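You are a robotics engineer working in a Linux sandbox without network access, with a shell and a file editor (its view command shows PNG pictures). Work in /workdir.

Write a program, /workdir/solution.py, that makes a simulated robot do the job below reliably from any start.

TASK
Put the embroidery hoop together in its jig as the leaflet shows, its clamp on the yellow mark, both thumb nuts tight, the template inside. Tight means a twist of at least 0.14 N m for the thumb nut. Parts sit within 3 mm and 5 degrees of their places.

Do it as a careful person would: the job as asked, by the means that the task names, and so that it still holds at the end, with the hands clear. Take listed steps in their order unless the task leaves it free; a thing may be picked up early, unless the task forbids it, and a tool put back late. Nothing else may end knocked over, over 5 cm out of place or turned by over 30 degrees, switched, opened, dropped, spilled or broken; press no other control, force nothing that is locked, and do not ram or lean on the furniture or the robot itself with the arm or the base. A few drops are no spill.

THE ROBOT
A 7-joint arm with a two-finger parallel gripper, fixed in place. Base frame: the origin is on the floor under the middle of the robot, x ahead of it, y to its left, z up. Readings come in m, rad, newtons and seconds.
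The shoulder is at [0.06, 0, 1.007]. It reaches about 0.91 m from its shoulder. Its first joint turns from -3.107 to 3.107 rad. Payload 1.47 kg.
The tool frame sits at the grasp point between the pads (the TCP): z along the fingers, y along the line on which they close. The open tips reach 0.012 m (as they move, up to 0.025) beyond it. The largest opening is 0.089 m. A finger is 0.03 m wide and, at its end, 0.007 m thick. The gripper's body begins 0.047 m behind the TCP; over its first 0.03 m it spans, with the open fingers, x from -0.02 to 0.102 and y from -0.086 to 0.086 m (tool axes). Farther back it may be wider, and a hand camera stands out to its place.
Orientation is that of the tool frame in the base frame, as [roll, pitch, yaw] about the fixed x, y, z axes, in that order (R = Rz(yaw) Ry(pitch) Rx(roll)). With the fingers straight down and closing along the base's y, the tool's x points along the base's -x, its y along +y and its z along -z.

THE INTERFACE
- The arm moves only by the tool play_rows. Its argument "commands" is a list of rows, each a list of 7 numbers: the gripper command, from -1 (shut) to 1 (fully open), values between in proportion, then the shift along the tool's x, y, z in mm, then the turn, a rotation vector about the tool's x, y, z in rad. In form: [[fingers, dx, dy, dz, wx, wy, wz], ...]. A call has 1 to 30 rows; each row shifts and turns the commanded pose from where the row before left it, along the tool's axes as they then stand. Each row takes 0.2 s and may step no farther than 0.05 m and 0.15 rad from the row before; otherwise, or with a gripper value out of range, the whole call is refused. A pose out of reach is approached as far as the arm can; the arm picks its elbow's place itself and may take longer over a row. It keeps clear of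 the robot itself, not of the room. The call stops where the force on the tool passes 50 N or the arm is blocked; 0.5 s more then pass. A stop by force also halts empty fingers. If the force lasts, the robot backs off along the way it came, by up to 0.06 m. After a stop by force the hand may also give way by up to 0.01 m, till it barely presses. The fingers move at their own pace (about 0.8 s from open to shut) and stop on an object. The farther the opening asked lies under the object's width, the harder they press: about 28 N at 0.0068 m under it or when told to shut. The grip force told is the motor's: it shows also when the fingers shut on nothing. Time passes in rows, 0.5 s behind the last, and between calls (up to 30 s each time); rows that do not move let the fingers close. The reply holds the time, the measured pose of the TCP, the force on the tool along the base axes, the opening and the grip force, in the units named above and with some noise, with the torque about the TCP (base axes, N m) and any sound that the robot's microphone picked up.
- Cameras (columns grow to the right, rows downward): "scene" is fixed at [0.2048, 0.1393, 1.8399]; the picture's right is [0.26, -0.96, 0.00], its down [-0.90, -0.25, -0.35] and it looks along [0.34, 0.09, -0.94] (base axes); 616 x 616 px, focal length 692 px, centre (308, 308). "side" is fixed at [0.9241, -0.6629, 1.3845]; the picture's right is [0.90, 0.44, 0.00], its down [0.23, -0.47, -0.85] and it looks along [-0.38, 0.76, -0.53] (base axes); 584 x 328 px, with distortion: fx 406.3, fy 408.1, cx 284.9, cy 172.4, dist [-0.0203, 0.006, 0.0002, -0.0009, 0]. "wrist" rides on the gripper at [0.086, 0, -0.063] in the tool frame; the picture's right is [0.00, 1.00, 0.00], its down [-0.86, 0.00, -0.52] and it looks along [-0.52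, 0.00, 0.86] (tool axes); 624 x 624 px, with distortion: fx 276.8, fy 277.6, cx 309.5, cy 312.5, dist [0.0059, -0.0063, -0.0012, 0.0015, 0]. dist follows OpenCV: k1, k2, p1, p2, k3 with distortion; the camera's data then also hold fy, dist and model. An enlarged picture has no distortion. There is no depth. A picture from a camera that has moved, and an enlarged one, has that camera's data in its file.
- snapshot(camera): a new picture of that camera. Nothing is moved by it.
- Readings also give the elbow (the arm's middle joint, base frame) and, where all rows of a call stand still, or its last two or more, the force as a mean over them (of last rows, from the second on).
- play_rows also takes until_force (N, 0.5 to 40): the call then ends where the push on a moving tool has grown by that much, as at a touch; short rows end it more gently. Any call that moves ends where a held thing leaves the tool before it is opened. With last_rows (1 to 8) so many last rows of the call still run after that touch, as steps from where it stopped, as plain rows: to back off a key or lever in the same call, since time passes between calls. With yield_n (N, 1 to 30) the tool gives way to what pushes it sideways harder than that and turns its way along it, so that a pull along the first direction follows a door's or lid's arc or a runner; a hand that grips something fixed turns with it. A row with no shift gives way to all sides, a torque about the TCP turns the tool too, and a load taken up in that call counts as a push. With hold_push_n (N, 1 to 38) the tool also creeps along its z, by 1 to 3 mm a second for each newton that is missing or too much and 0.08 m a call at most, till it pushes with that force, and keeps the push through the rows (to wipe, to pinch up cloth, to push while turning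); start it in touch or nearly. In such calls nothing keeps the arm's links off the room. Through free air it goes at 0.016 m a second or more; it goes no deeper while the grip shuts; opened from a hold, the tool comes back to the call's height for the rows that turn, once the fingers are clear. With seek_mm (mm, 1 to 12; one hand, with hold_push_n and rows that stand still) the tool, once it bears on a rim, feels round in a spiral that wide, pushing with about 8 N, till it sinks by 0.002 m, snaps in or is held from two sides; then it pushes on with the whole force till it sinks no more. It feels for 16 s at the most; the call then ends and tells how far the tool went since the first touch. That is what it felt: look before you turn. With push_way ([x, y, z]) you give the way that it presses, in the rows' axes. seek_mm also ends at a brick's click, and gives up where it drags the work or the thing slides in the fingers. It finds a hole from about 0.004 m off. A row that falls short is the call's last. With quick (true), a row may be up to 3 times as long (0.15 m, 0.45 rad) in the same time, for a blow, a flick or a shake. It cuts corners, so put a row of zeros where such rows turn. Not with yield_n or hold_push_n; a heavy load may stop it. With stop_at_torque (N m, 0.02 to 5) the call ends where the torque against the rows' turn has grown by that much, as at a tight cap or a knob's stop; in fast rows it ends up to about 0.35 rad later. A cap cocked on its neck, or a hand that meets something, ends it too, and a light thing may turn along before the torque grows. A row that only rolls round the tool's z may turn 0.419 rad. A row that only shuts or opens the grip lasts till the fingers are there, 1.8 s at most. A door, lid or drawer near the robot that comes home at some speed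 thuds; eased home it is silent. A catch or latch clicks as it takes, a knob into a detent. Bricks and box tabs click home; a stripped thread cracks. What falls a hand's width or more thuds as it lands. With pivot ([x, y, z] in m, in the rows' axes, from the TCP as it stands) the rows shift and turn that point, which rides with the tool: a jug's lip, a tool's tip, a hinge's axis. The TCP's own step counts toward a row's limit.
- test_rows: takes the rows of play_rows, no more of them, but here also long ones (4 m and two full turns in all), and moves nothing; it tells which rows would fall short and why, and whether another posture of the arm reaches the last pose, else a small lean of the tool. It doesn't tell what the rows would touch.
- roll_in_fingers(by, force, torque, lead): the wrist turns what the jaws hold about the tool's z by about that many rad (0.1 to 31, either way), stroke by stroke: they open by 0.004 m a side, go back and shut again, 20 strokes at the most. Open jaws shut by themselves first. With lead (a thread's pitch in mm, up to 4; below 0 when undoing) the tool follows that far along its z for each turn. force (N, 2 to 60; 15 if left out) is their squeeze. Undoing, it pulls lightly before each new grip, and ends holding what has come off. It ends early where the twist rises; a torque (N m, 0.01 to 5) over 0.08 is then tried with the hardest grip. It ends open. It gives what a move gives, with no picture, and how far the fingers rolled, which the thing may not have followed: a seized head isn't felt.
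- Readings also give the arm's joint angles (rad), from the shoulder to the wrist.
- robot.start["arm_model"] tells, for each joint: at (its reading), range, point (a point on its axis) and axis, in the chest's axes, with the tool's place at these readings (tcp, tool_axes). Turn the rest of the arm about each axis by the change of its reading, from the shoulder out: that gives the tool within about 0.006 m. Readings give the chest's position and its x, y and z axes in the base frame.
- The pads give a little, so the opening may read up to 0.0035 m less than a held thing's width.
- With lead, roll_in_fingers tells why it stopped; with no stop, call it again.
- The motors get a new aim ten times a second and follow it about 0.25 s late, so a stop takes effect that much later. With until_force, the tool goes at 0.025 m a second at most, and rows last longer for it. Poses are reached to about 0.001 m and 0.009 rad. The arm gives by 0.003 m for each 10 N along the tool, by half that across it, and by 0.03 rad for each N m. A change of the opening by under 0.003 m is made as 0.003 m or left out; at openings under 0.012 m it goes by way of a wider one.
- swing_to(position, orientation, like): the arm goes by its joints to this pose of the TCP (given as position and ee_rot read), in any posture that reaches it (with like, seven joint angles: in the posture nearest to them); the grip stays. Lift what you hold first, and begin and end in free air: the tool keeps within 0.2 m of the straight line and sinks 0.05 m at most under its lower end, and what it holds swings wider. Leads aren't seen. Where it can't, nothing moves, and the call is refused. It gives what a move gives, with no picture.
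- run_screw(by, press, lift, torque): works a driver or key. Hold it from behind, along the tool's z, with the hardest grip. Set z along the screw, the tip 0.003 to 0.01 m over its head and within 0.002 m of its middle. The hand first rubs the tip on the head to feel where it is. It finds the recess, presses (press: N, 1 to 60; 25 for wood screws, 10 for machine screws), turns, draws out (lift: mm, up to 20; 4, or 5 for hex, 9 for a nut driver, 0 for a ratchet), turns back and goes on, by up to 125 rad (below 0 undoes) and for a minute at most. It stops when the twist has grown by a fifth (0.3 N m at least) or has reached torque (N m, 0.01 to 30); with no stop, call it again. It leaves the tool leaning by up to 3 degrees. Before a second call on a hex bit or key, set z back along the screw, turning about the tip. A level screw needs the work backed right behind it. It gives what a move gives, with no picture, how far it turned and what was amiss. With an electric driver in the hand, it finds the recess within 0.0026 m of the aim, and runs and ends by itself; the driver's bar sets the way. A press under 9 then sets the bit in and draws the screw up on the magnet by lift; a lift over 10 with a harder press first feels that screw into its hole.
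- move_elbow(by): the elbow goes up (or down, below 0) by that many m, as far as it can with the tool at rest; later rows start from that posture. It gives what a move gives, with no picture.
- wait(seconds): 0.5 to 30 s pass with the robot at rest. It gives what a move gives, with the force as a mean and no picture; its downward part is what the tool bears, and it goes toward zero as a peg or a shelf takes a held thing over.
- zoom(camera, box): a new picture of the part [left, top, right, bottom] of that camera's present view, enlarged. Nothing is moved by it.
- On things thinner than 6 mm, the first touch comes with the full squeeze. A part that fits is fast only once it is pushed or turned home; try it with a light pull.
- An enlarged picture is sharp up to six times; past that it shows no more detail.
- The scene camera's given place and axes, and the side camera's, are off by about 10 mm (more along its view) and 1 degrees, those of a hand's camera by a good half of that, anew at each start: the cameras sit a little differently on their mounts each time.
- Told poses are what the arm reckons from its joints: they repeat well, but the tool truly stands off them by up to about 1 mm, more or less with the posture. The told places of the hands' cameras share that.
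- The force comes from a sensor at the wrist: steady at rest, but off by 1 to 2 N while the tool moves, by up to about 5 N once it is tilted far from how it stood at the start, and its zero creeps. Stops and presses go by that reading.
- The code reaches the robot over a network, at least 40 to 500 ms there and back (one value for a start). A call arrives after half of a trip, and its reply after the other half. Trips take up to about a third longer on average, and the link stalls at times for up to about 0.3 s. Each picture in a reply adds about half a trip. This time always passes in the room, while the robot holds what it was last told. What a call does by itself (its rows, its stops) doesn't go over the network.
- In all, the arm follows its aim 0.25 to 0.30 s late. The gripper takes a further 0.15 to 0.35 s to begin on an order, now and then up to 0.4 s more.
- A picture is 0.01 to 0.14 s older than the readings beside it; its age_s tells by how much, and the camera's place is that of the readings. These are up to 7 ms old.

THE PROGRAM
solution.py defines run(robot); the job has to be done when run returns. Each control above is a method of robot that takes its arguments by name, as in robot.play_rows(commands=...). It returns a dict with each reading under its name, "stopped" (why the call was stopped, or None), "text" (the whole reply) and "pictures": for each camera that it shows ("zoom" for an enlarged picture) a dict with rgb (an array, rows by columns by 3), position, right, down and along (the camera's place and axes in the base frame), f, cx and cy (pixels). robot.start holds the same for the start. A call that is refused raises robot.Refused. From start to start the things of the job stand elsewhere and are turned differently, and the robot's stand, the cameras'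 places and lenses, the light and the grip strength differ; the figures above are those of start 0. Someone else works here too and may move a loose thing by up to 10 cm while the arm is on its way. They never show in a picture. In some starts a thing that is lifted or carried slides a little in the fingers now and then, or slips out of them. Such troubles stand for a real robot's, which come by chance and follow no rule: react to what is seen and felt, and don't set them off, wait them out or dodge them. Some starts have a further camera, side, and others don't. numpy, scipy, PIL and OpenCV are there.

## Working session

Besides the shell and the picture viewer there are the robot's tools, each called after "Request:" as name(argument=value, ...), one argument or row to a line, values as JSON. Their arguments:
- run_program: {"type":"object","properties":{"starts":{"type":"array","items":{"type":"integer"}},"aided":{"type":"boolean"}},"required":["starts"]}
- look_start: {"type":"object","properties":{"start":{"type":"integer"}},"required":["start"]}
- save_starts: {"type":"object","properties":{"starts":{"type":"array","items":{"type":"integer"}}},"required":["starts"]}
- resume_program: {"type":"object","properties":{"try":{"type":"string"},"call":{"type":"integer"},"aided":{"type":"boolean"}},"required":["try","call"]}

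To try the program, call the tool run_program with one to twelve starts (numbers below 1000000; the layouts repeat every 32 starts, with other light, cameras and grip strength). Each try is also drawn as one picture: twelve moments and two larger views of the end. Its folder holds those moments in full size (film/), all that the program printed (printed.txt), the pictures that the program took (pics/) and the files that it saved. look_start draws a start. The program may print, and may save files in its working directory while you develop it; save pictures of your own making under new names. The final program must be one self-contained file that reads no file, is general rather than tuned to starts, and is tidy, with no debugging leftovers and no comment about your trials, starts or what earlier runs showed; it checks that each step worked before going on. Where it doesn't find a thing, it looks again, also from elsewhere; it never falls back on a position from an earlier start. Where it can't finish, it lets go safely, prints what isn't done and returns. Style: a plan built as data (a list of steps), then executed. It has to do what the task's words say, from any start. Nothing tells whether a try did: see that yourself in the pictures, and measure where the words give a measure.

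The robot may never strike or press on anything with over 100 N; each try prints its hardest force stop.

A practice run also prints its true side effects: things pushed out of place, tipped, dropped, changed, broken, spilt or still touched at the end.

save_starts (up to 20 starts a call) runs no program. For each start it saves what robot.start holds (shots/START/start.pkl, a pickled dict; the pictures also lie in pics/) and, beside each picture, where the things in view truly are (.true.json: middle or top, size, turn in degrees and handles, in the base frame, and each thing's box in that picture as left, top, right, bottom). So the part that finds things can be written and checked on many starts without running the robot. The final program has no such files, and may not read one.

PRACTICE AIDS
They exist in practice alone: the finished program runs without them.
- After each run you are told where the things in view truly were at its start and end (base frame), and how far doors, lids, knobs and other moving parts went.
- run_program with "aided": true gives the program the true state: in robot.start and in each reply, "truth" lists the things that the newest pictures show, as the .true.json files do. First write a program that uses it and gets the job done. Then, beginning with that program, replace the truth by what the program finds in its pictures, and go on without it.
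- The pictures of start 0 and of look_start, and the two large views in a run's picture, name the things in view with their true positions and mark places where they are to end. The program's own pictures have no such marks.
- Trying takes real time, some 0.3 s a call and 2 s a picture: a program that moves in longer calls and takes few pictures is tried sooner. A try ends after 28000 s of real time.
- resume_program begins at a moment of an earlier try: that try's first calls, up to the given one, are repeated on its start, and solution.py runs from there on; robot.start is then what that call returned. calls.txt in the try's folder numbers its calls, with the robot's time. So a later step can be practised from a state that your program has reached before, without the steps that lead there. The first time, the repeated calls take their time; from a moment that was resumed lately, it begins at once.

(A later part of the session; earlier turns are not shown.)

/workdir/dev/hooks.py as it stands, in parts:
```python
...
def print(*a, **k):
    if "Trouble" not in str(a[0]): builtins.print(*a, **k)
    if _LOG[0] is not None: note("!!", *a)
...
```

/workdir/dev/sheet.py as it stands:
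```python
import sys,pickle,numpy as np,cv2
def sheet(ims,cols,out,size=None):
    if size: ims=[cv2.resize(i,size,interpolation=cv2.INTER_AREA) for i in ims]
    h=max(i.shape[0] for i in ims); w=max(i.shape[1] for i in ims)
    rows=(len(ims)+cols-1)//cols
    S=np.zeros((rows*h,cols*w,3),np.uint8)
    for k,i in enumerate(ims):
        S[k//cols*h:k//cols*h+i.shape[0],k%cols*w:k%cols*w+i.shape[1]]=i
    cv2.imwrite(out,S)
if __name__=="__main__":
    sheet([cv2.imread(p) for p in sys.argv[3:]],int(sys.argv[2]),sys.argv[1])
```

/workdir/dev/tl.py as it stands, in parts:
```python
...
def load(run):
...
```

View /workdir/dev/s1.png

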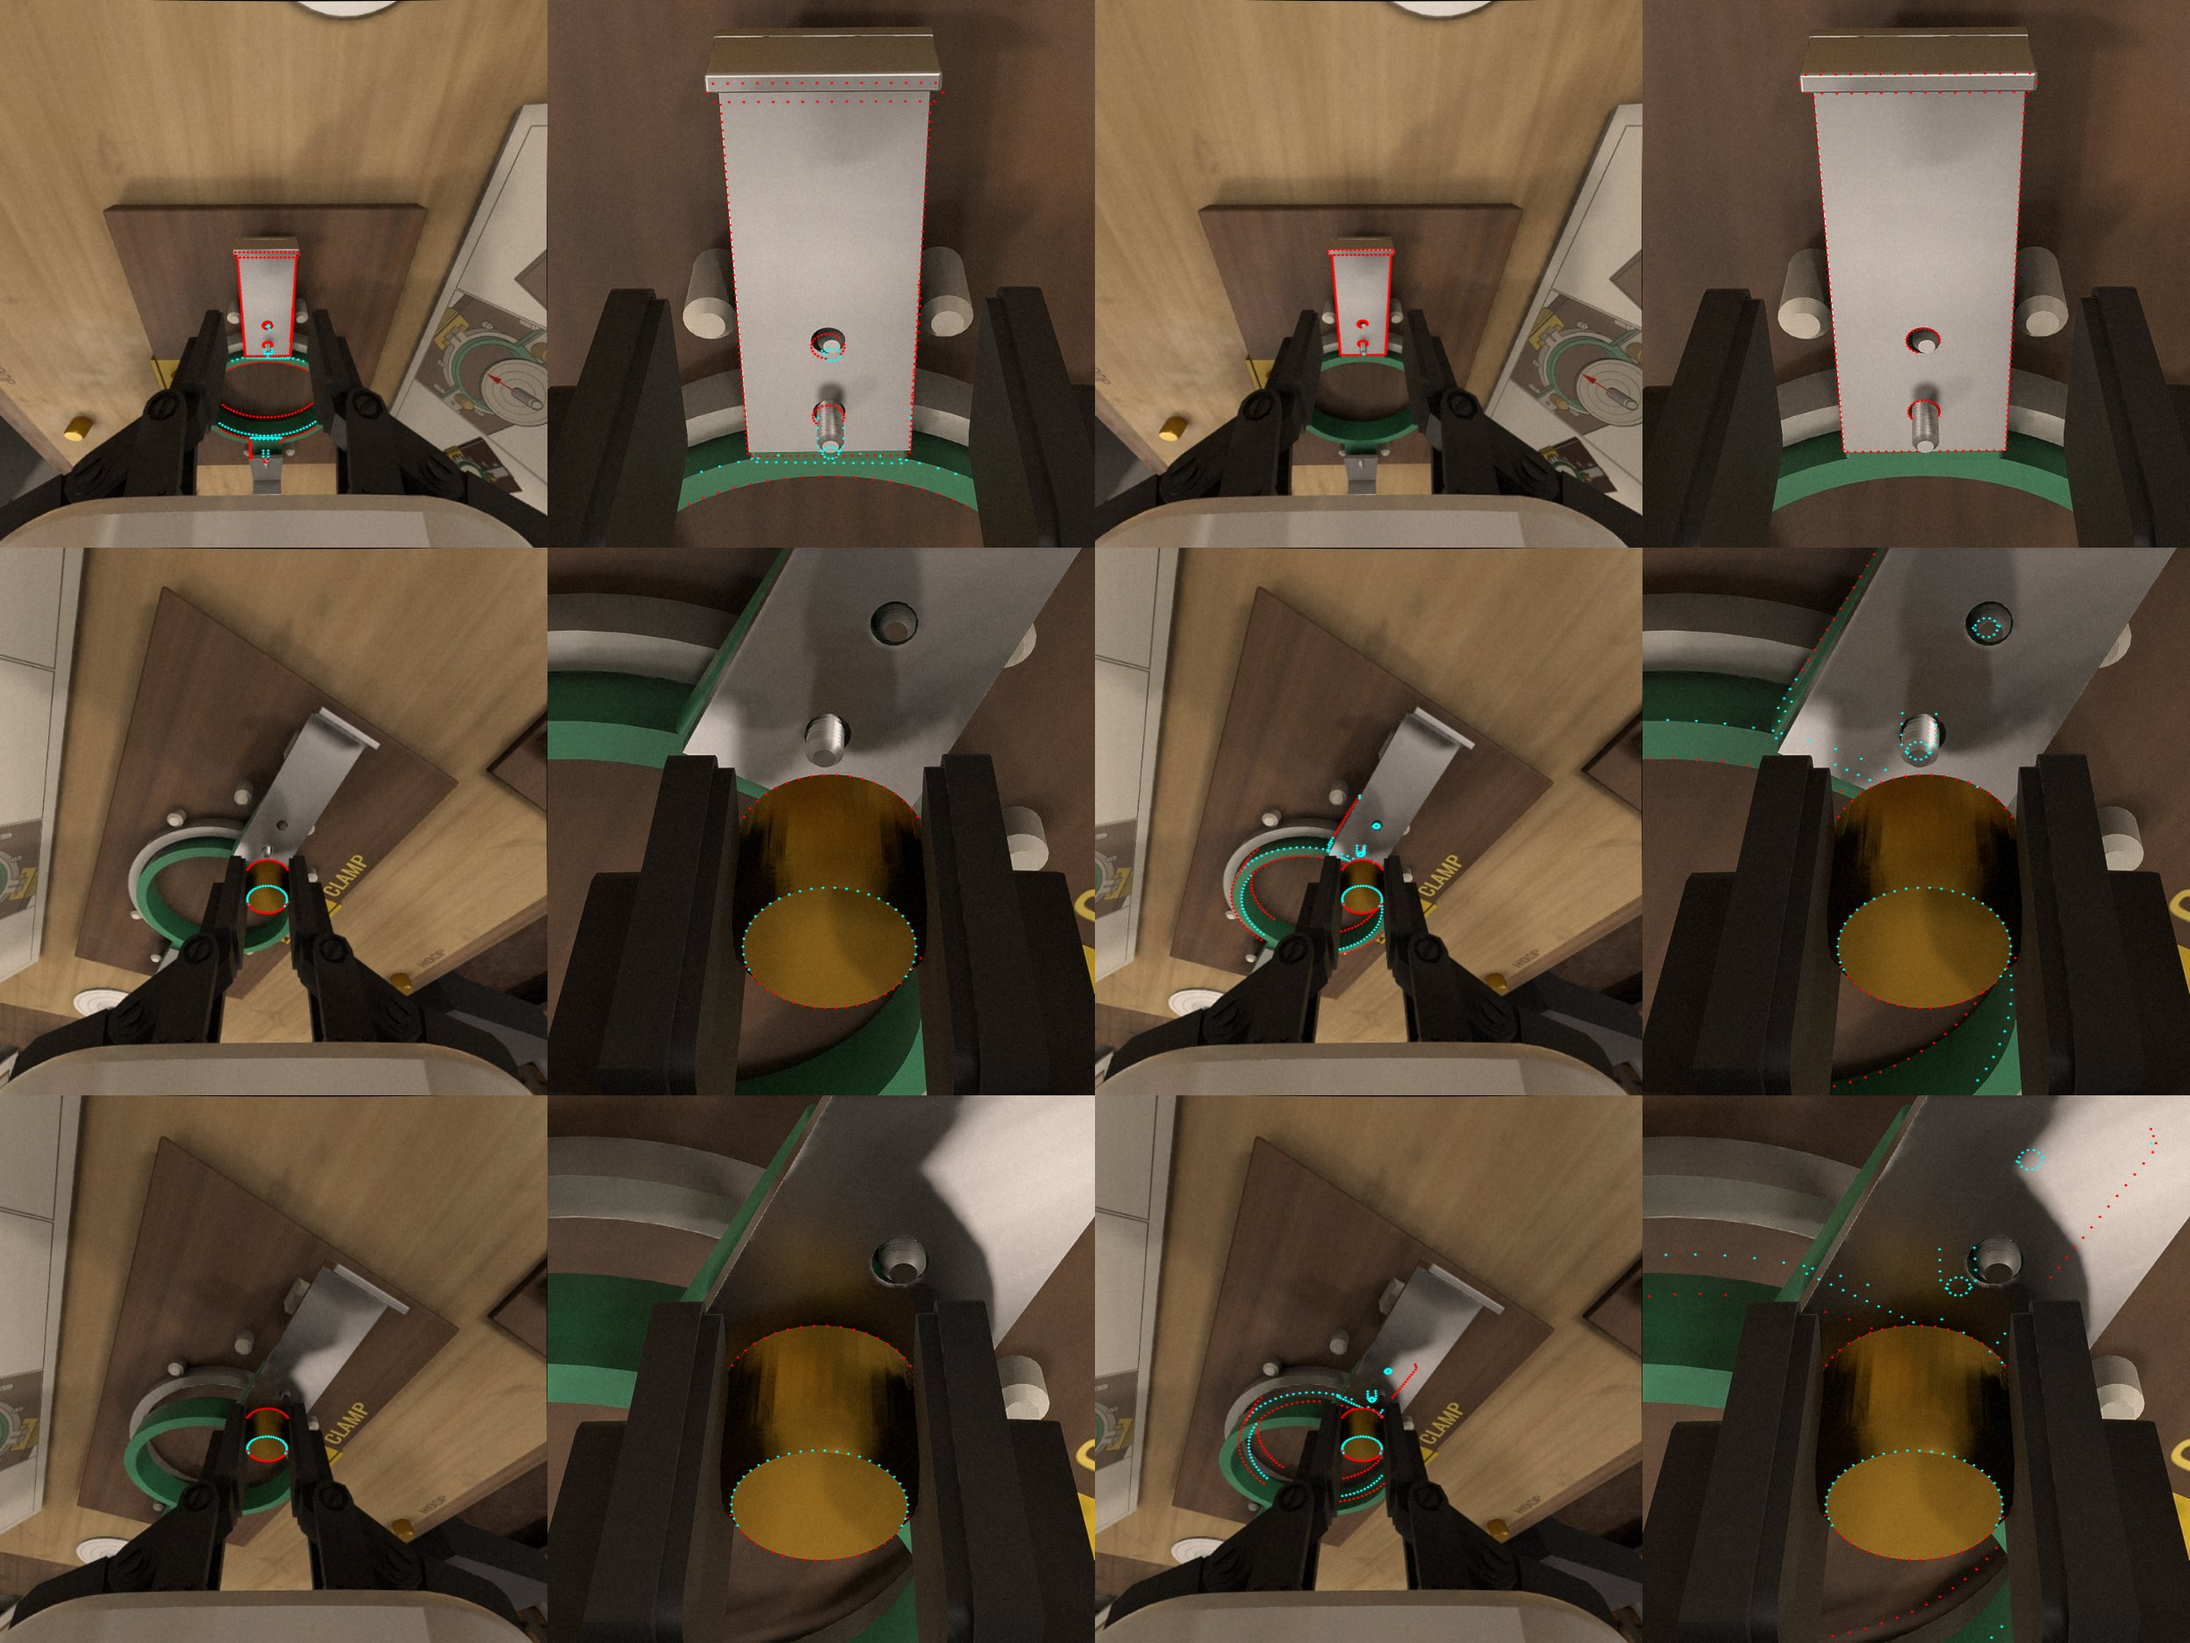

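```bash
cd /workdir; python dev/sheet.py dev/s1.png 1 runs/023_start67/ov_019.jpg runs/023_start67/ov_027.jpg; for r in runs/018_* runs/023_* runs/016_start{6,8,11,12}; do echo "## $r"; awk '/^== the (right|left) arm/ {p=1} /^== the (right thumb|template|inner|outer)/ {p=0} p && /^(base|lowered|check)/' $r/log.txt | cut -c1-75 | head -14; done | head -190
```

```text
## runs/018_start32
base 0.64 [-1.7 -0.4 0.0 | 0.0 0.0 -0.2] ov19
lowered [0.0 0.1 0.2 | -0.2 0.3 -0.1] False [0.7, -0.1, 1.0] [0.08, 0.09, -
base 0.59 [-2.4 -0.2 0.0 | 0.0 0.0 0.2] ov20
check hoop arm 0.98 [0.7 -0.4 0.0 | 0.0 0.1 -0.6] middle off [-1.7 -0.5] ov
base 0.43 [-1.5 0.5 0.0 | 0.0 -0.0 0.3] ov26
lowered [-0.2 -0.5 6.9 | 0.1 0.2 0.1] True [0.0, -0.5, 1.8] [-0.04, -0.02, 
lowered [0.9 -0.3 -0.3 | 0.1 0.2 0.1] False [-1.0, -1.3, 4.8] [0.11, 0.04, 
base 0.53 [-2.2 1.0 0.0 | 0.0 -0.0 -0.0] ov27
check hoop arm 0.97 [0.4 0.5 -0.0 | -0.0 -0.0 0.5] middle off [ 2.6 -0.3] o
## runs/018_start34
base 0.61 [-0.3 -0.2 0.0 | 0.0 0.0 0.5] ov19
lowered [-1.1 -0.5 0.3 | -0.2 -0.2 -0.0] True [-0.6, 0.6, 0.5] [-0.07, -0.0
base 0.6 [-1.3 -0.8 -0.0 | -0.0 -0.0 0.2] ov20
check hoop arm 0.97 [0.4 0.5 0.0 | -0.0 -0.0 0.4] middle off [-0.9  0.2] ov
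base 0.46 [-1.4 -0.4 0.0 | -0.0 0.0 0.1] ov26
lowered [0.3 -0.2 0.2 | -0.1 -0.2 0.1] True [0.1, 0.0, 0.0] [0.01, -0.01, -
base 0.48 [-1.0 -0.2 -0.0 | -0.0 0.0 -0.1] ov27
check hoop arm 0.96 [0.4 0.6 0.1 | 0.0 -0.0 0.3] middle off [1.4 0.7] ov28
## runs/018_start37
base 0.66 [-0.4 0.3 0.0 | 0.0 -0.0 -0.5] ov19
base 0.64 [-0.5 0.1 0.0 | 0.0 -0.0 -0.5] ov25
base 0.66 [-0.5 0.3 -0.0 | -0.0 -0.0 -0.5] ov31
lowered [0.4 0.0 0.1 | -0.4 0.0 -0.1] True [-0.2, -0.2, 0.8] [-0.03, -0.03,
base 0.53 [-0.5 0.1 0.0 | -0.0 -0.0 -0.5] ov32
check hoop arm 0.9 [0.3 0.4 0.1 | 0.0 -0.0 0.1] middle off [-0.1 -0.4] ov33
base 0.62 [-0.5 0.3 0.0 | -0.0 0.0 -0.4] ov39
lowered [-0.2 0.2 3.4 | 0.3 0.1 -0.0] True [0.1, -0.4, 0.6] [-0.02, 0.0, 0.
lowered [0.8 -0.1 1.3 | 0.1 0.0 -0.0] False [-0.9, 0.5, 3.8] [-0.06, 0.02, 
base 0.54 [-0.7 0.3 0.0 | -0.0 0.0 0.2] ov40
check hoop arm 0.93 [-0.4 -0.6 0.1 | -0.0 -0.0 -0.6] middle off [ 0.3 -1. ]
## runs/018_start39
base 0.62 [-1.0 -0.1 0.0 | 0.0 -0.0 -0.3] ov19
lowered [0.2 0.3 -0.2 | -0.3 -0.2 0.0] False [0.1, 0.2, 2.3] [-0.09, -0.07,
base 0.98 [-1.1 0.2 0.0 | 0.0 -0.0 -0.2] ov20
check hoop arm 0.91 [0.3 0.3 0.0 | -0.0 0.0 0.0] middle off [-0.7  0.2] ov2
base 0.61 [-1.6 0.5 0.0 | 0.0 0.0 -0.2] ov26
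lowered [-0.2 0.3 0.3 | 0.3 0.2 0.1] True [-0.2, -0.1, 0.7] [0.01, 0.0, -0.
base 0.94 [-1.4 0.5 0.0 | 0.0 0.0 -0.2] ov27
check hoop arm 0.89 [0.1 0.1 0.0 | -0.0 0.0 0.3] middle off [ 1.5 -0.5] ov2
## runs/018_start42
base 0.65 [-1.1 0.4 0.0 | -0.0 -0.0 -0.4] ov21
lowered [0.2 0.7 0.2 | -0.1 -0.1 -0.3] False [0.6, -0.2, 1.3] [0.09, 0.16, 
base 0.44 [-1.1 0.4 0.0 | -0.0 -0.0 0.4] ov22
check hoop arm 0.91 [0.3 -0.3 0.0 | 0.0 0.0 -1.2] middle off [-0.8  0.2] ov
base 0.64 [-1.2 -0.1 0.0 | -0.0 0.0 -0.3] ov29
lowered [-0.2 -0.1 7.0 | -0.0 0.1 -0.2] True [0.2, -0.8, 1.4] [-0.03, 0.02,
lowered [-0.3 0.8 0.3 | -0.0 0.1 -0.2] True [0.5, -0.3, 0.4] [0.05, 0.08, 0
base 0.94 [-0.1 -0.3 -0.0 | -0.0 0.0 -0.5] ov30
check hoop arm 0.9 [0.7 0.6 0.1 | -0.0 -0.0 0.1] middle off [ 0.7 -0. ] ov3
## runs/018_start47
base 0.69 [-1.6 0.3 0.0 | -0.0 0.0 -0.3] ov19
lowered [-0.3 -0.1 -0.0 | -0.1 0.2 -0.0] True [0.7, 0.3, 1.1] [-0.01, 0.12,
base 0.65 [-2.5 0.5 0.0 | 0.0 0.0 -0.2] ov20
check hoop arm 0.97 [0.6 -0.5 0.0 | 0.0 0.0 -0.2] middle off [-2.  -0.4] ov
base 0.4 [-2.2 0.4 0.0 | 0.0 0.0 0.0] ov26
lowered [-0.0 -0.3 7.5 | -0.1 -0.1 0.2] True [0.5, -0.3, 1.9] [-0.05, -0.01
lowered [0.9 -0.7 5.3 | -0.1 0.3 0.2] True [0.0, 0.0, 3.1] [-0.11, 0.04, 0.
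base 0.45 [-1.1 -0.6 0.0 | 0.0 0.0 -0.3] ov28
lowered [-0.0 0.0 7.4 | 0.1 0.1 -0.1] True [0.1, 0.1, 0.8] [-0.05, 0.03, 0.
lowered [0.3 -0.9 6.0 | -0.1 0.4 -0.1] True [-0.2, 1.1, 2.7] [-0.05, 0.02, 
base 0.46 [-0.8 -0.7 0.0 | 0.0 0.0 0.5] ov30
lowered [0.2 -0.0 7.3 | -0.2 0.0 0.1] True [0.0, 0.0, 2.5] [-0.02, -0.03, 0
lowered [0.4 0.2 0.1 | -0.1 -0.1 0.1] False [-1.5, 1.1, 5.4] [-0.24, -0.11,
base 0.51 [-0.6 -0.9 0.0 | 0.0 -0.0 -0.0] ov31
## runs/023_start65
base 0.64 [0.5 0.3 0.0 | 0.0 -0.0 -0.2] ov19
lowered [0.1 -0.5 0.3 | -0.1 0.1 0.2] False [-0.2, 0.0, 2.7] [-0.07, 0.02, 
base 0.62 [0.3 -1.1 -0.0 | 0.0 -0.0 -0.1] ov20
check hoop arm 0.98 [0.2 0.5 -0.1 | 0.0 -0.0 0.1] middle off [ 0.5 -0.6] ov
base 0.44 [0.5 -0.4 0.0 | -0.0 0.0 -0.3] ov26
lowered [0.0 -0.2 6.7 | -0.2 0.1 0.0] True [0.1, 0.2, 0.5] [-0.1, -0.03, 0.
lowered [0.9 0.1 -0.0 | -0.1 0.0 0.2] False [-0.4, 0.2, 3.2] [0.0, 0.1, 0.0
base 0.47 [0.1 0.7 0.0 | 0.0 -0.0 0.2] ov27
check hoop arm 0.97 [0.6 0.7 0.1 | 0.0 0.0 -0.4] middle off [0.5 0.1] ov28
## runs/023_start67
base 0.69 [0.7 0.0 0.0 | -0.0 -0.0 -0.4] ov19
lowered [0.5 0.3 -0.1 | -0.1 -0.0 -0.1] False [-0.2, 0.3, 2.2] [-0.09, -0.0
base 0.59 [0.7 0.5 -0.0 | -0.0 -0.0 0.0] ov20
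check hoop arm 0.96 [0.3 -0.5 -0.0 | -0.0 -0.0 -0.6] middle off [ 1.1 -0.4]
base 0.44 [2.0 -0.2 0.0 | 0.0 -0.0 -0.1] ov27
lowered [0.1 -1.0 7.2 | -0.3 0.1 0.2] True [-0.3, 0.2, 1.3] [-0.12, 0.03, -
lowered [1.3 -0.6 -0.1 | -0.2 -0.2 0.2] False [-0.6, 1.4, 4.0] [0.06, 0.01,
base 0.41 [1.5 -1.4 0.0 | -0.0 -0.0 -1.4] ov28
check hoop arm 0.97 [0.9 0.3 0.1 | 0.0 0.0 1.5] middle off [-0.6 -0. ] ov29
## runs/023_start68
base 0.65 [1.5 0.7 0.0 | -0.0 -0.0 0.4] ov19
lowered [-0.0 0.3 0.3 | -0.0 0.2 0.2] False [-2.0, -1.2, 2.0] [0.16, -0.03,
base 0.59 [1.3 0.3 0.0 | 0.0 -0.0 0.3] ov20
check hoop arm 0.98 [0.1 0.6 0.0 | -0.0 0.0 0.3] middle off [1.4 1.7] ov21
base 0.33 [2.2 0.3 0.0 | -0.0 0.0 0.3] ov27
lowered [0.3 -0.4 0.2 | 0.1 0.0 0.2] False [-0.2, -0.4, 0.1] [0.04, -0.09, 
base 0.46 [1.6 0.6 0.0 | -0.0 0.0 -0.0] ov28
check hoop arm 0.96 [-0.1 0.6 0.0 | 0.0 0.0 0.5] middle off [-1.6  0.1] ov2
## runs/023_start70
base 0.54 [0.2 -0.4 0.0 | -0.0 0.0 0.2] ov19
lowered [0.3 0.2 0.0 | 0.1 -0.1 0.2] False [-0.3, 0.3, 2.6] [0.16, 0.12, 0.
base 0.6 [-0.1 -0.3 -0.0 | -0.0 -0.0 0.5] ov20
check hoop arm 0.97 [0.3 -0.5 -0.0 | -0.0 -0.0 -0.2] middle off [ 0.2 -0. ]
base 0.46 [0.2 0.0 0.0 | -0.0 -0.0 0.5] ov26
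lowered [-0.1 -0.6 6.2 | 0.2 -0.0 0.0] True [0.3, -0.8, 2.6] [0.0, 0.12, 0.
lowered [0.5 0.4 0.1 | 0.2 -0.1 0.0] True [0.9, -0.5, 1.6] [0.08, 0.1, 0.01
base 0.5 [0.1 0.3 0.0 | -0.0 -0.0 1.0] ov27
check hoop arm 0.96 [0.4 -0.5 0.1 | 0.0 0.0 -0.4] middle off [0.3 0.9] ov28
## runs/023_start72
base 0.62 [-0.8 0.7 0.0 | -0.0 -0.0 0.1] ov19
lowered [-0.1 -0.4 0.5 | 0.3 -0.0 0.5] False [0.2, 0.2, 1.7] [-0.04, -0.05,
base 0.46 [-2.0 0.5 0.0 | -0.0 -0.0 -0.4] ov20
check hoop arm 0.92 [0.7 0.5 0.1 | 0.0 -0.0 0.9] middle off [-1.3  0.7] ov2
base 0.65 [-1.6 0.1 0.0 | 0.0 0.0 0.0] ov26
lowered [0.4 -0.5 0.1 | 0.1 -0.3 -0.1] False [0.4, 0.0, 1.8] [0.03, -0.04, 
base 0.5 [-1.9 -0.0 0.0 | 0.0 0.0 0.5] ov27
check hoop arm 0.96 [0.4 -0.3 0.0 | -0.0 -0.0 -0.7] middle off [2.3 0.3] ov
## runs/023_start73
base 0.8 [0.3 -0.5 -0.0 | -0.0 -0.0 -0.1] ov19
lowered [0.1 0.3 1.1 | 0.0 0.1 0.2] True [0.6, 0.5, -0.9] [0.06, 0.04, -0.0
base 0.5 [0.1 -0.1 -0.0 | 0.0 -0.0 -0.5] ov20
check hoop arm 0.97 [0.1 0.0 -0.0 | -0.0 0.0 0.6] middle off [ 0.3 -0.7] ov
base 0.34 [1.3 0.2 0.0 | -0.0 -0.0 -0.5] ov26
lowered [-0.3 -0.8 7.6 | -0.2 0.1 -0.1] True [-0.1, -0.7, 0.8] [0.04, -0.01
lowered [0.7 -0.8 6.1 | -0.2 0.1 -0.1] True [-0.2, -1.4, 2.7] [0.01, 0.08, 
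base 0.35 [2.1 0.3 0.0 | 0.0 -0.0 1.0] ov28
lowered [0.2 -0.7 7.1 | 0.0 0.2 0.1] True [0.5, -0.7, 1.7] [0.01, 0.01, 0.0
lowered [1.1 -0.3 -0.0 | 0.0 0.2 0.0] True [0.4, -0.2, 1.3] [0.07, 0.07, 0.
base 0.46 [2.1 -0.0 0.0 | 0.0 -0.0 -0.1] ov29
check hoop arm 0.97 [0.3 0.4 0.1 | 0.0 0.0 1.7] middle off [-1.9  1.2] ov30
## runs/016_start6
base 0.83 [0.3 0.8 0.0 | -0.0 -0.0 0.7] ov18
lowered [0.0 0.2 5.7 | -0.2 0.1 -0.2] True [0.1, -0.1, 0.8] [-0.02, 0.05, 0
lowered [-0.8 -0.4 0.3 | -0.2 0.2 -0.1] True [-0.5, 0.2, 0.4] [0.02, 0.01, 
base 0.48 [-1.4 0.9 0.0 | -0.0 0.0 -0.1] ov19
check hoop arm 0.97 [0.7 0.6 0.1 | -0.0 0.0 0.8] middle off [-0.7  1.8] ov2
base 0.31 [-0.1 0.9 0.0 | 0.0 -0.0 -0.0] ov25
lowered [0.1 -0.1 8.4 | 0.2 0.1 -0.2] True [-0.6, -0.1, 2.0] [-0.08, 0.02, 
lowered [1.4 0.8 1.8 | 0.1 0.3 -0.0] True [0.0, 0.1, -1.5] [0.03, -0.04, 0.
base 0.41 [0.1 -0.4 0.0 | 0.0 -0.0 -0.1] ov26
check hoop arm 0.95 [0.5 -0.5 0.1 | 0.0 0.0 -0.2] middle off [ 0.5 -0.4] ov
## runs/016_start8
base 0.69 [1.4 -1.2 -0.0 | 0.0 -0.0 0.3] ov18
lowered [0.3 0.2 0.8 | -0.0 0.3 0.0] True [0.1, -0.8, 0.9] [0.11, -0.04, 0.
base 0.95 [1.1 -1.0 -0.0 | -0.0 -0.0 0.4] ov19
check hoop arm 0.9 [0.0 0.1 -0.0 | 0.0 -0.0 0.1] middle off [ 1.1 -0.2] ov2
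base 0.72 [1.1 1.0 0.0 | -0.0 0.0 0.4] ov25
lowered [-0.5 -0.5 7.4 | -0.1 0.1 -0.0] True [0.1, -1.2, 2.2] [0.01, -0.02,
lowered [1.0 -0.6 -0.4 | -0.1 -0.1 0.1] True [0.3, 0.0, 1.4] [-0.04, 0.0, 0
base 0.29 [0.9 -1.2 0.0 | -0.0 -0.0 -1.1] ov26
check hoop arm 0.96 [0.4 -0.2 0.0 | -0.0 -0.0 2.0] middle off [-0.6  0.1] o
## runs/016_start11
base 0.68 [-1.5 -0.5 0.0 | -0.0 0.0 -0.0] ov18
lowered [0.1 -0.1 0.2 | -0.0 0.1 -0.1] False [0.8, -0.2, 2.2] [0.22, 0.04, 
base 0.64 [-1.7 0.1 0.0 | -0.0 0.0 -0.0] ov19
check hoop arm 0.98 [0.6 -0.6 0.0 | -0.0 0.0 -0.2] middle off [-1.2 -0.7] o
base 0.33 [-0.4 -1.0 -0.0 | -0.0 0.0 0.3] ov25
lowered [0.4 -0.2 7.3 | -0.0 -0.1 0.1] True [-0.6, -0.1, 3.1] [-0.04, -0.02
lowered [0.4 -0.3 0.2 | 0.1 -0.2 0.2] False [-1.3, 0.2, 6.2] [-0.12, 0.14, 
base 0.52 [-0.9 -0.6 0.0 | -0.0 -0.0 0.1] ov26
check hoop arm 0.96 [-0.2 0.6 0.0 | 0.0 0.0 0.4] middle off [0.7 1.6] ov27
## runs/016_start12
base 0.71 [0.2 -0.1 0.0 | 0.0 0.0 0.3] ov22
lowered [0.8 1.0 0.3 | -0.0 0.2 -0.1] False [0.6, -0.4, 1.5] [0.09, 0.03, -
base 0.59 [-0.4 0.8 0.0 | 0.0 0.0 0.8] ov23
check hoop arm 0.94 [1.0 -0.6 0.2 | 0.0 0.1 -0.5] middle off [0.6 1.4] ov24
base 0.5 [1.6 -0.2 0.0 | 0.0 0.0 0.4] ov29
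lowered [0.2 -0.6 3.8 | -0.1 0.5 -0.3] True [-0.1, -0.3, 2.1] [-0.03, -0.05
lowered [0.8 -0.7 1.4 | -0.2 0.5 -0.2] False [-1.3, 2.0, 6.1] [-0.09, -0.08
base 0.51 [1.3 0.3 0.0 | 0.0 -0.0 -0.5] ov30
check hoop arm 0.97 [-0.2 0.4 0.1 | 0.0 0.0 0.9] middle off [-1.5 -0.2] ov3
```

View /workdir/dev/s1.png

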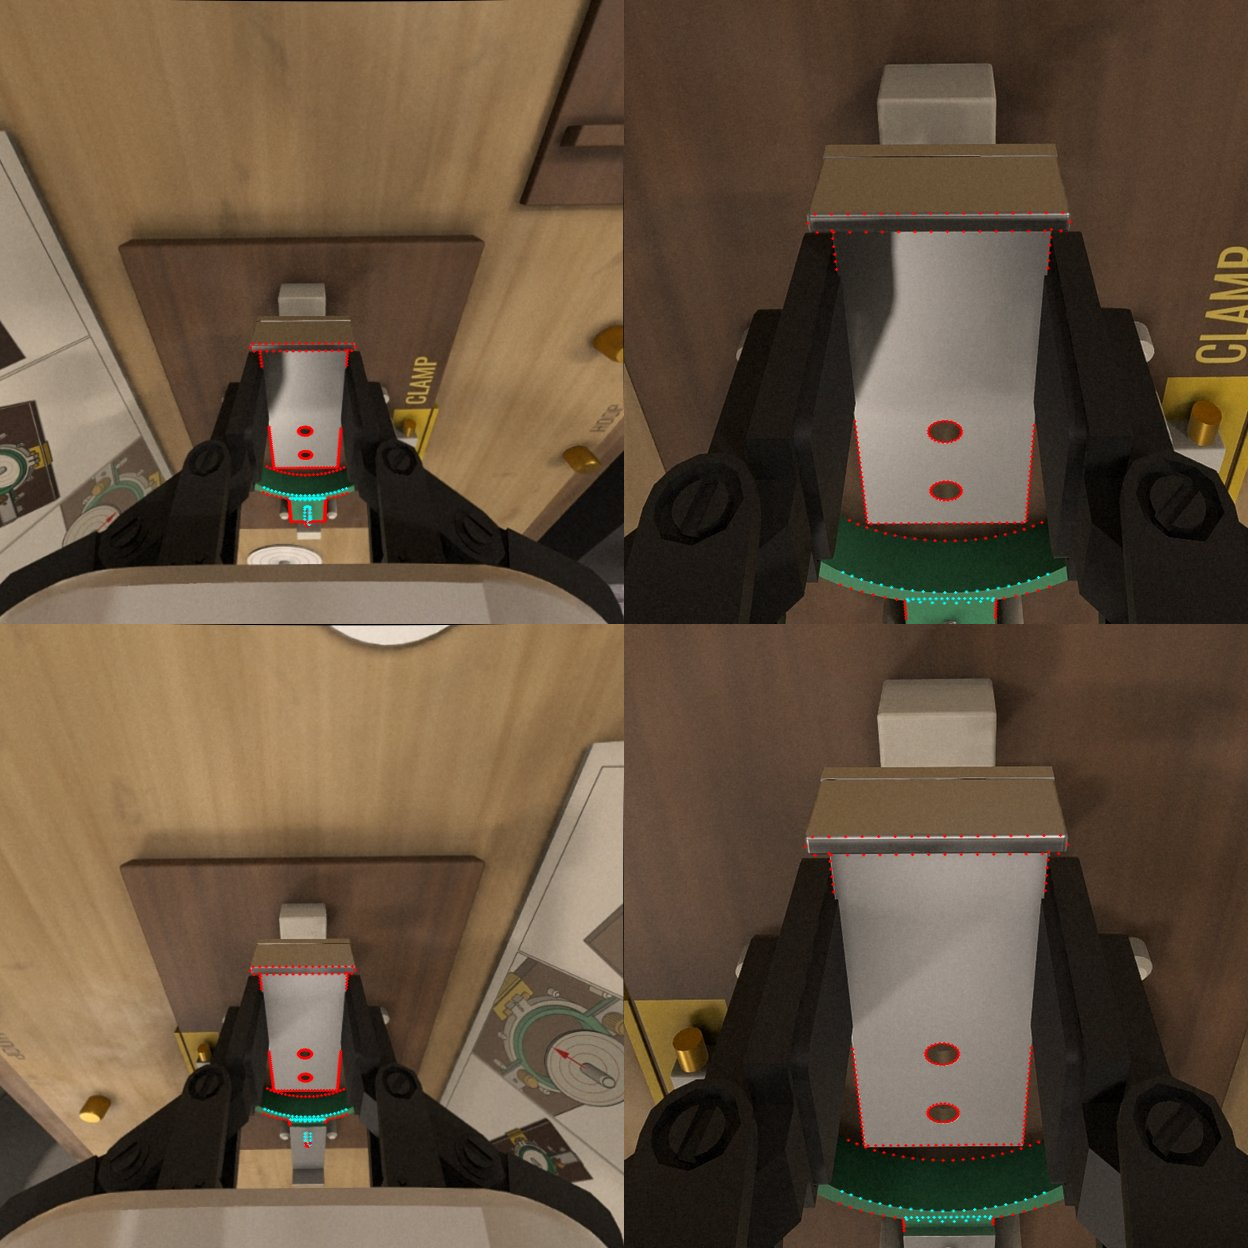

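```bash
cd /workdir; cat dev/replay.py; sed -n 60,100p dev/hooks.py; cat > dev/y1.py <<'EOF'
import pickle,glob,numpy as np,collections
out=collections.defaultdict(list)
for f in sorted(glob.glob('/workdir/runs/018*/log.pkl')+glob.glob('/workdir/runs/023*/log.pkl')):
    log=pickle.load(open(f,'rb'))
    if '67' in f: log=log[:222]
    waits=[(i,r['contact_force'][2],r['width'],r['grasp_force']) for i,(n,k,r) in enumerate(log) if n=='wait']
    for a,b in zip(waits,waits[1:]):
        if a[3]<5 and b[3]>15 and b[0]-a[0]<14: out[round(b[2]*1000)].append(round(a[1]-b[1],1))
for k in sorted(out): print(k,out[k])
EOF
python dev/y1.py
```

```text
"""replay(run): runs solution.py's run() on logged replies, collecting the (tag, views, bodies, others) of each draw()."""
import pickle,sys,os,io,contextlib,numpy as np,cv2
def unpack(r):
    r=dict(r); r['pictures']={k:dict(p,rgb=cv2.imdecode(p['rgb'],1)) for k,p in r.get('pictures',{}).items()}; return r
class Done(BaseException): pass
class Replay:
    class Refused(Exception): pass
    def __init__(s,run):
        s.log=pickle.load(open(f'/workdir/runs/{run}/log.pkl','rb')); s.i=0; s.start=unpack(s.log[0][2])
    def __getattr__(s,name):
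        def call(**k):
            s.i+=1
            if s.i>=len(s.log) or s.log[s.i][0]!=name: raise Done(f'diverged at {s.i}: {name}')
            return unpack(s.log[s.i][2])
        return call
def views_of(run,G,mount=None):
    """all wrist views of a run with the given mount: {call index: View}"""
    R=Replay(run); a=G['Arm'](R); out={}
    if mount is not None: a.mount=mount
    for i,(n,k,r) in enumerate(R.log):
        if 'position' in r: a.reply=r
        if n in('snapshot','zoom') and k['camera']=='wrist':
            out[i]=a.wrist_view(list(unpack(r)['pictures'].values())[0])
    return a,out
def calibrated(run,G):
    R=Replay(run); job=G['Assembly'](R)
    with contextlib.redirect_stdout(io.StringIO()):
        job.find_jig(); job.calibrate()
    a,V=views_of(run,G,job.arm.mount)
    return job,V
    t = time.process_time()
    try:
        _run(robot)
    except Exception:
        print(traceback.format_exc())
    finally:
        print("calls", len(robot.log), "cpu %.0f" % (time.process_time() - t))
        pickle.dump(robot.log, open("log.pkl", "wb"))
_carry = Assembly.carry_out
def _carry_out(self, steps):
    try:
        _carry(self, steps)
    finally:
        if self.jig is not None: pickle.dump((self.board, self.arm.mount, self.arm.gains), open("cal2.pkl", "wb"))
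Assembly.carry_out = _carry_out
0 [0.4]
8 [0.8, 0.8, 1.0, 0.7, 1.1]
9 [-0.2, 0.0, -0.1, 0.7, 0.0, 1.0, 0.0, 0.0, 0.8, 1.0, 0.7, 1.1, 1.2]
16 [0.7, 0.3, 0.5, 0.7, 0.6, 0.5, 0.2, 0.5, 0.4, 0.2, 0.7]
21 [0.4, -0.1, 0.4, 0.6, 0.6, 0.7, 0.2, 0.5, 0.4]
22 [0.4, 0.6, 0.5, 0.5, 0.5, 0.5, 0.7, 0.4, 0.5, 0.6, 0.5, 0.3, 0.6, 0.9, 0.8, 0.6, 0.5, 0.8]
24 [0.7, 0.8, 0.8, 0.7, 0.7, 0.8, 0.6, 0.5, 1.0, 0.7, 1.3, 0.8]
32 [1.0, 0.9, 1.0, 1.0, 1.0, 1.0, 0.9, 0.8, 0.8, 0.8, 0.7, 0.8, 0.7, 0.7, 0.8, 0.8, 0.7, 1.4, 1.0, 1.1, 0.8, 1.2, 1.2, 1.1, 1.1, 1.1]
```

```bash
cd /workdir; for r in runs/018_* runs/023_start{65,68,70,72,73}; do echo "## $r"; awk '/^== the (right|left) thumb/ {p=1} /^== the (template|inner|outer|right arm|left arm)/ {p=0} p && /^(base|lowered|check|!!)/' $r/log.txt | cut -c1-60 | tr '\n' ';' | cut -c1-700; echo; done; grep -h "!! Trouble" runs/023_start{65,68,70,72,73}/log.txt
```

```text
## runs/018_start32
base 0.39 [-2.5 0.4 -0.0 | 0.0 0.0 -0.1] ov33;lowered [-0.3 0.0 5.2 | -0.0 -0.2 0.1] True [0.3, -0.3, 0.2];base 0.59 [-0.7 -0.7 0.0 | 0.0 0.0 -0.3] ov34;check thumb nut 0.95 [0.1 -0.2 0.0 | 0.0 0.0 -0.0] middle of;base 0.59 [-0.4 0.0 0.1 | -0.0 -0.0 -0.1] ov40;lowered [-0.4 0.3 5.0 | 0.1 -0.1 0.1] True [0.2, 0.1, 0.0] [;base 0.61 [-0.6 0.9 0.0 | 0.0 -0.0 -0.1] ov41;check thumb nut 0.96 [0.1 0.2 0.0 | 0.0 -0.0 -0.0] middle of;

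## runs/018_start34
base 0.43 [-1.5 -0.6 -0.0 | 0.0 -0.0 0.2] ov33;lowered [0.1 -0.4 5.1 | -0.0 0.0 -0.1] True [0.2, 0.2, 0.1] ;base 0.55 [-0.3 -0.6 0.0 | 0.0 0.0 -0.0] ov34;check thumb nut 0.89 [0.0 -0.2 0.0 | -0.0 0.0 0.0] middle of;base 0.6 [-0.6 -0.4 0.0 | -0.0 -0.0 -0.1] ov40;lowered [0.2 -0.1 5.0 | -0.1 -0.1 0.0] True [0.4, 0.0, -0.3];base 0.59 [-0.5 -0.0 -0.0 | 0.0 0.0 -0.4] ov41;check thumb nut 0.94 [0.0 0.1 0.0 | 0.0 -0.0 -0.0] middle of;

## runs/018_start37
base 0.37 [-0.5 0.0 -0.1 | 0.0 -0.0 0.0] ov46;lowered [0.6 -0.8 5.2 | -0.1 -0.0 0.2] True [0.6, 0.4, 0.4] ;base 0.57 [0.2 -0.2 -0.0 | 0.0 -0.0 -0.5] ov47;check thumb nut 0.9 [0.0 -0.2 -0.0 | 0.0 -0.0 0.0] middle of;base 0.53 [0.0 0.0 -0.0 | 0.0 -0.0 -0.5] ov53;lowered [0.4 0.0 4.7 | 0.0 -0.1 -0.2] True [0.0, 0.8, 0.3] [;base 0.51 [0.2 0.1 -0.1 | 0.0 0.0 -0.6] ov54;check thumb nut 0.95 [-0.0 0.1 -0.0 | 0.0 -0.0 0.0] middle o;

## runs/018_start39
base 0.42 [-1.7 0.1 0.0 | 0.0 0.0 -0.2] ov33;lowered [-0.3 -0.2 5.3 | 0.2 -0.0 0.0] True [0.4, 0.3, 0.2] ;base 0.58 [0.4 -1.0 0.0 | 0.0 0.0 -0.2] ov34;check thumb nut 0.89 [0.1 -0.2 0.0 | 0.0 -0.0 0.0] middle of;!! Trouble: the part slipped in the fingers;base 0.63 [0.2 -0.6 0.0 | 0.0 -0.0 -0.2] ov41;check thumb nut 0.88 [0.2 -0.2 0.0 | -0.0 -0.0 0.0] middle o;base 0.76 [0.2 -0.7 0.0 | 0.0 -0.0 -0.2] ov43;check hoop arm 0.82 [0.1 -0.5 0.2 | 0.0 -0.1 0.6] middle off;base 0.79 [0.3 -0.6 0.0 | -0.0 -0.0 -0.2] ov45;check hoop arm 0.86 [0.2 -0.6 0.1 | -0.0 -0.0 -0.1] middle o;base 0.76 [-0.5 0.1 0.1 | -0.0 -0.0 0.1] ov47;check inner ring 0.91 [0.7 -0.7 0.2 | 0.0 -0.0 -0.2] middle ;check outer rin

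## runs/018_start42
base 0.51 [-0.3 0.1 0.0 | -0.0 0.0 -0.4] ov36;lowered [-0.4 -0.4 5.1 | 0.0 0.0 0.1] True [0.5, 0.0, 0.6] [;base 0.57 [-0.3 0.0 0.0 | -0.0 0.0 -0.4] ov37;check thumb nut 0.91 [0.1 -0.2 0.0 | -0.0 -0.0 0.0] middle o;!! Trouble: the part slipped in the fingers;base 0.42 [-0.1 -0.3 0.1 | -0.0 0.0 0.5] ov46;lowered [-0.4 0.1 4.7 | 0.1 -0.0 0.0] True [1.2, 0.3, 0.9] [;base 0.58 [0.3 0.4 0.0 | -0.0 -0.0 0.3] ov47;check thumb nut 0.93 [0.1 0.2 0.0 | 0.0 -0.0 -0.0] middle of;

## runs/018_start47
!! Trouble: the part slipped in the fingers;base 0.53 [-1.1 -0.7 0.0 | -0.0 0.0 0.1] ov48;lowered [0.2 -0.7 5.2 | -0.1 0.2 -0.1] True [0.5, 0.0, 0.7] ;base 0.58 [-0.4 -0.6 0.1 | -0.0 0.0 0.1] ov49;check thumb nut 0.93 [0.1 -0.2 0.0 | 0.0 -0.0 -0.0] middle o;base 0.69 [-0.2 -0.7 0.0 | 0.0 0.0 0.0] ov56;lowered [0.1 0.5 5.0 | 0.3 0.0 0.4] True [0.4, 0.4, 0.7] [-0;base 0.55 [-0.0 0.1 0.0 | -0.0 -0.0 -0.5] ov57;check thumb nut 0.96 [0.1 0.2 0.0 | 0.0 -0.0 0.0] middle off;

## runs/023_start65
!! Trouble: the thumb nut isn't where it was seen;base 0.44 [-0.4 0.5 -0.0 | 0.0 -0.0 0.2] ov35;lowered [0.1 0.1 5.3 | -0.1 0.2 0.3] True [-0.7, 0.0, 0.2] [;base 0.55 [0.2 -0.1 -0.0 | 0.0 -0.0 0.2] ov36;check thumb nut 0.95 [-0.0 -0.2 0.0 | 0.0 -0.0 0.0] middle o;base 0.7 [0.1 -0.1 0.0 | 0.0 0.0 0.1] ov42;lowered [-1.0 -0.4 5.0 | 0.1 -0.1 0.2] True [0.2, 0.2, 0.3] ;base 0.58 [-0.2 0.0 0.0 | 0.0 -0.0 -0.6] ov43;check thumb nut 0.94 [0.1 0.2 0.0 | 0.0 -0.0 -0.0] middle of;

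## runs/023_start68
base 0.43 [1.3 0.4 0.0 | 0.0 0.0 0.4] ov34;lowered [0.2 0.2 5.3 | 0.0 -0.2 -0.2] True [-0.2, -0.8, 0.2];base 0.42 [-0.1 -0.1 0.1 | -0.0 0.0 -0.4] ov35;check thumb nut 0.92 [0.1 -0.2 0.0 | 0.0 -0.0 0.0] middle of;base 0.49 [0.1 0.1 0.1 | -0.0 -0.0 0.1] ov41;lowered [-0.2 0.1 5.4 | -0.2 0.0 -0.0] True [0.4, -0.2, 0.3];base 0.55 [0.2 0.6 0.1 | -0.0 -0.0 0.0] ov42;check thumb nut 0.96 [0.2 0.2 0.1 | 0.0 -0.0 0.0] middle off;

## runs/023_start70
base 0.38 [-0.4 -0.2 -0.0 | -0.0 -0.0 0.5] ov33;lowered [0.0 -0.2 5.2 | 0.1 -0.1 -0.0] True [0.7, -0.3, 1.0];base 0.6 [0.0 0.2 0.0 | -0.0 0.0 -0.4] ov34;check thumb nut 0.94 [0.1 -0.2 0.0 | 0.0 -0.0 0.0] middle of;base 0.53 [0.2 0.1 0.1 | -0.0 0.0 -0.5] ov40;lowered [-0.6 -0.0 5.3 | 0.1 0.0 0.2] True [0.7, -0.1, 1.1] ;base 0.57 [1.1 0.1 0.1 | -0.0 -0.0 -0.2] ov41;check thumb nut 0.97 [0.2 0.1 0.0 | 0.0 0.0 0.0] middle off ;

## runs/023_start72
base 0.39 [-1.9 0.4 0.0 | 0.0 0.0 0.1] ov33;lowered [0.1 -0.0 5.0 | -0.3 -0.1 0.2] True [0.7, 0.1, 0.0] ;base 0.56 [-0.1 0.1 0.1 | -0.0 0.0 -0.4] ov34;check thumb nut 0.97 [0.1 -0.2 0.0 | 0.0 0.0 -0.0] middle of;base 0.51 [0.2 -0.0 -0.0 | 0.0 -0.0 -0.1] ov40;lowered [-0.1 -0.2 4.9 | 0.2 0.0 0.0] True [0.7, 0.0, -0.3] ;base 0.58 [-0.5 -0.1 -0.1 | 0.0 0.0 -0.4] ov41;check thumb nut 0.96 [-0.1 0.0 0.0 | 0.0 -0.0 0.0] middle of;

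## runs/023_start73
base 0.56 [1.4 -0.3 0.0 | -0.0 0.0 0.2] ov36;lowered [0.1 0.3 4.9 | -0.1 0.0 0.1] True [0.4, -0.4, 0.3] [;base 0.55 [-0.4 0.1 0.0 | -0.0 -0.0 -0.6] ov37;check thumb nut 0.91 [0.0 -0.1 0.0 | -0.0 -0.0 -0.0] middle ;base 0.66 [-0.1 0.1 0.1 | -0.0 -0.0 -0.6] ov43;lowered [-0.4 0.3 5.0 | 0.1 0.0 0.0] True [0.5, -0.3, 0.6] [;base 0.54 [0.2 -0.5 0.1 | -0.0 -0.0 -0.2] ov44;check thumb nut 0.96 [0.1 0.2 0.0 | 0.0 -0.0 0.0] middle off;

!! Trouble: the thumb nut isn't where it was seen
```

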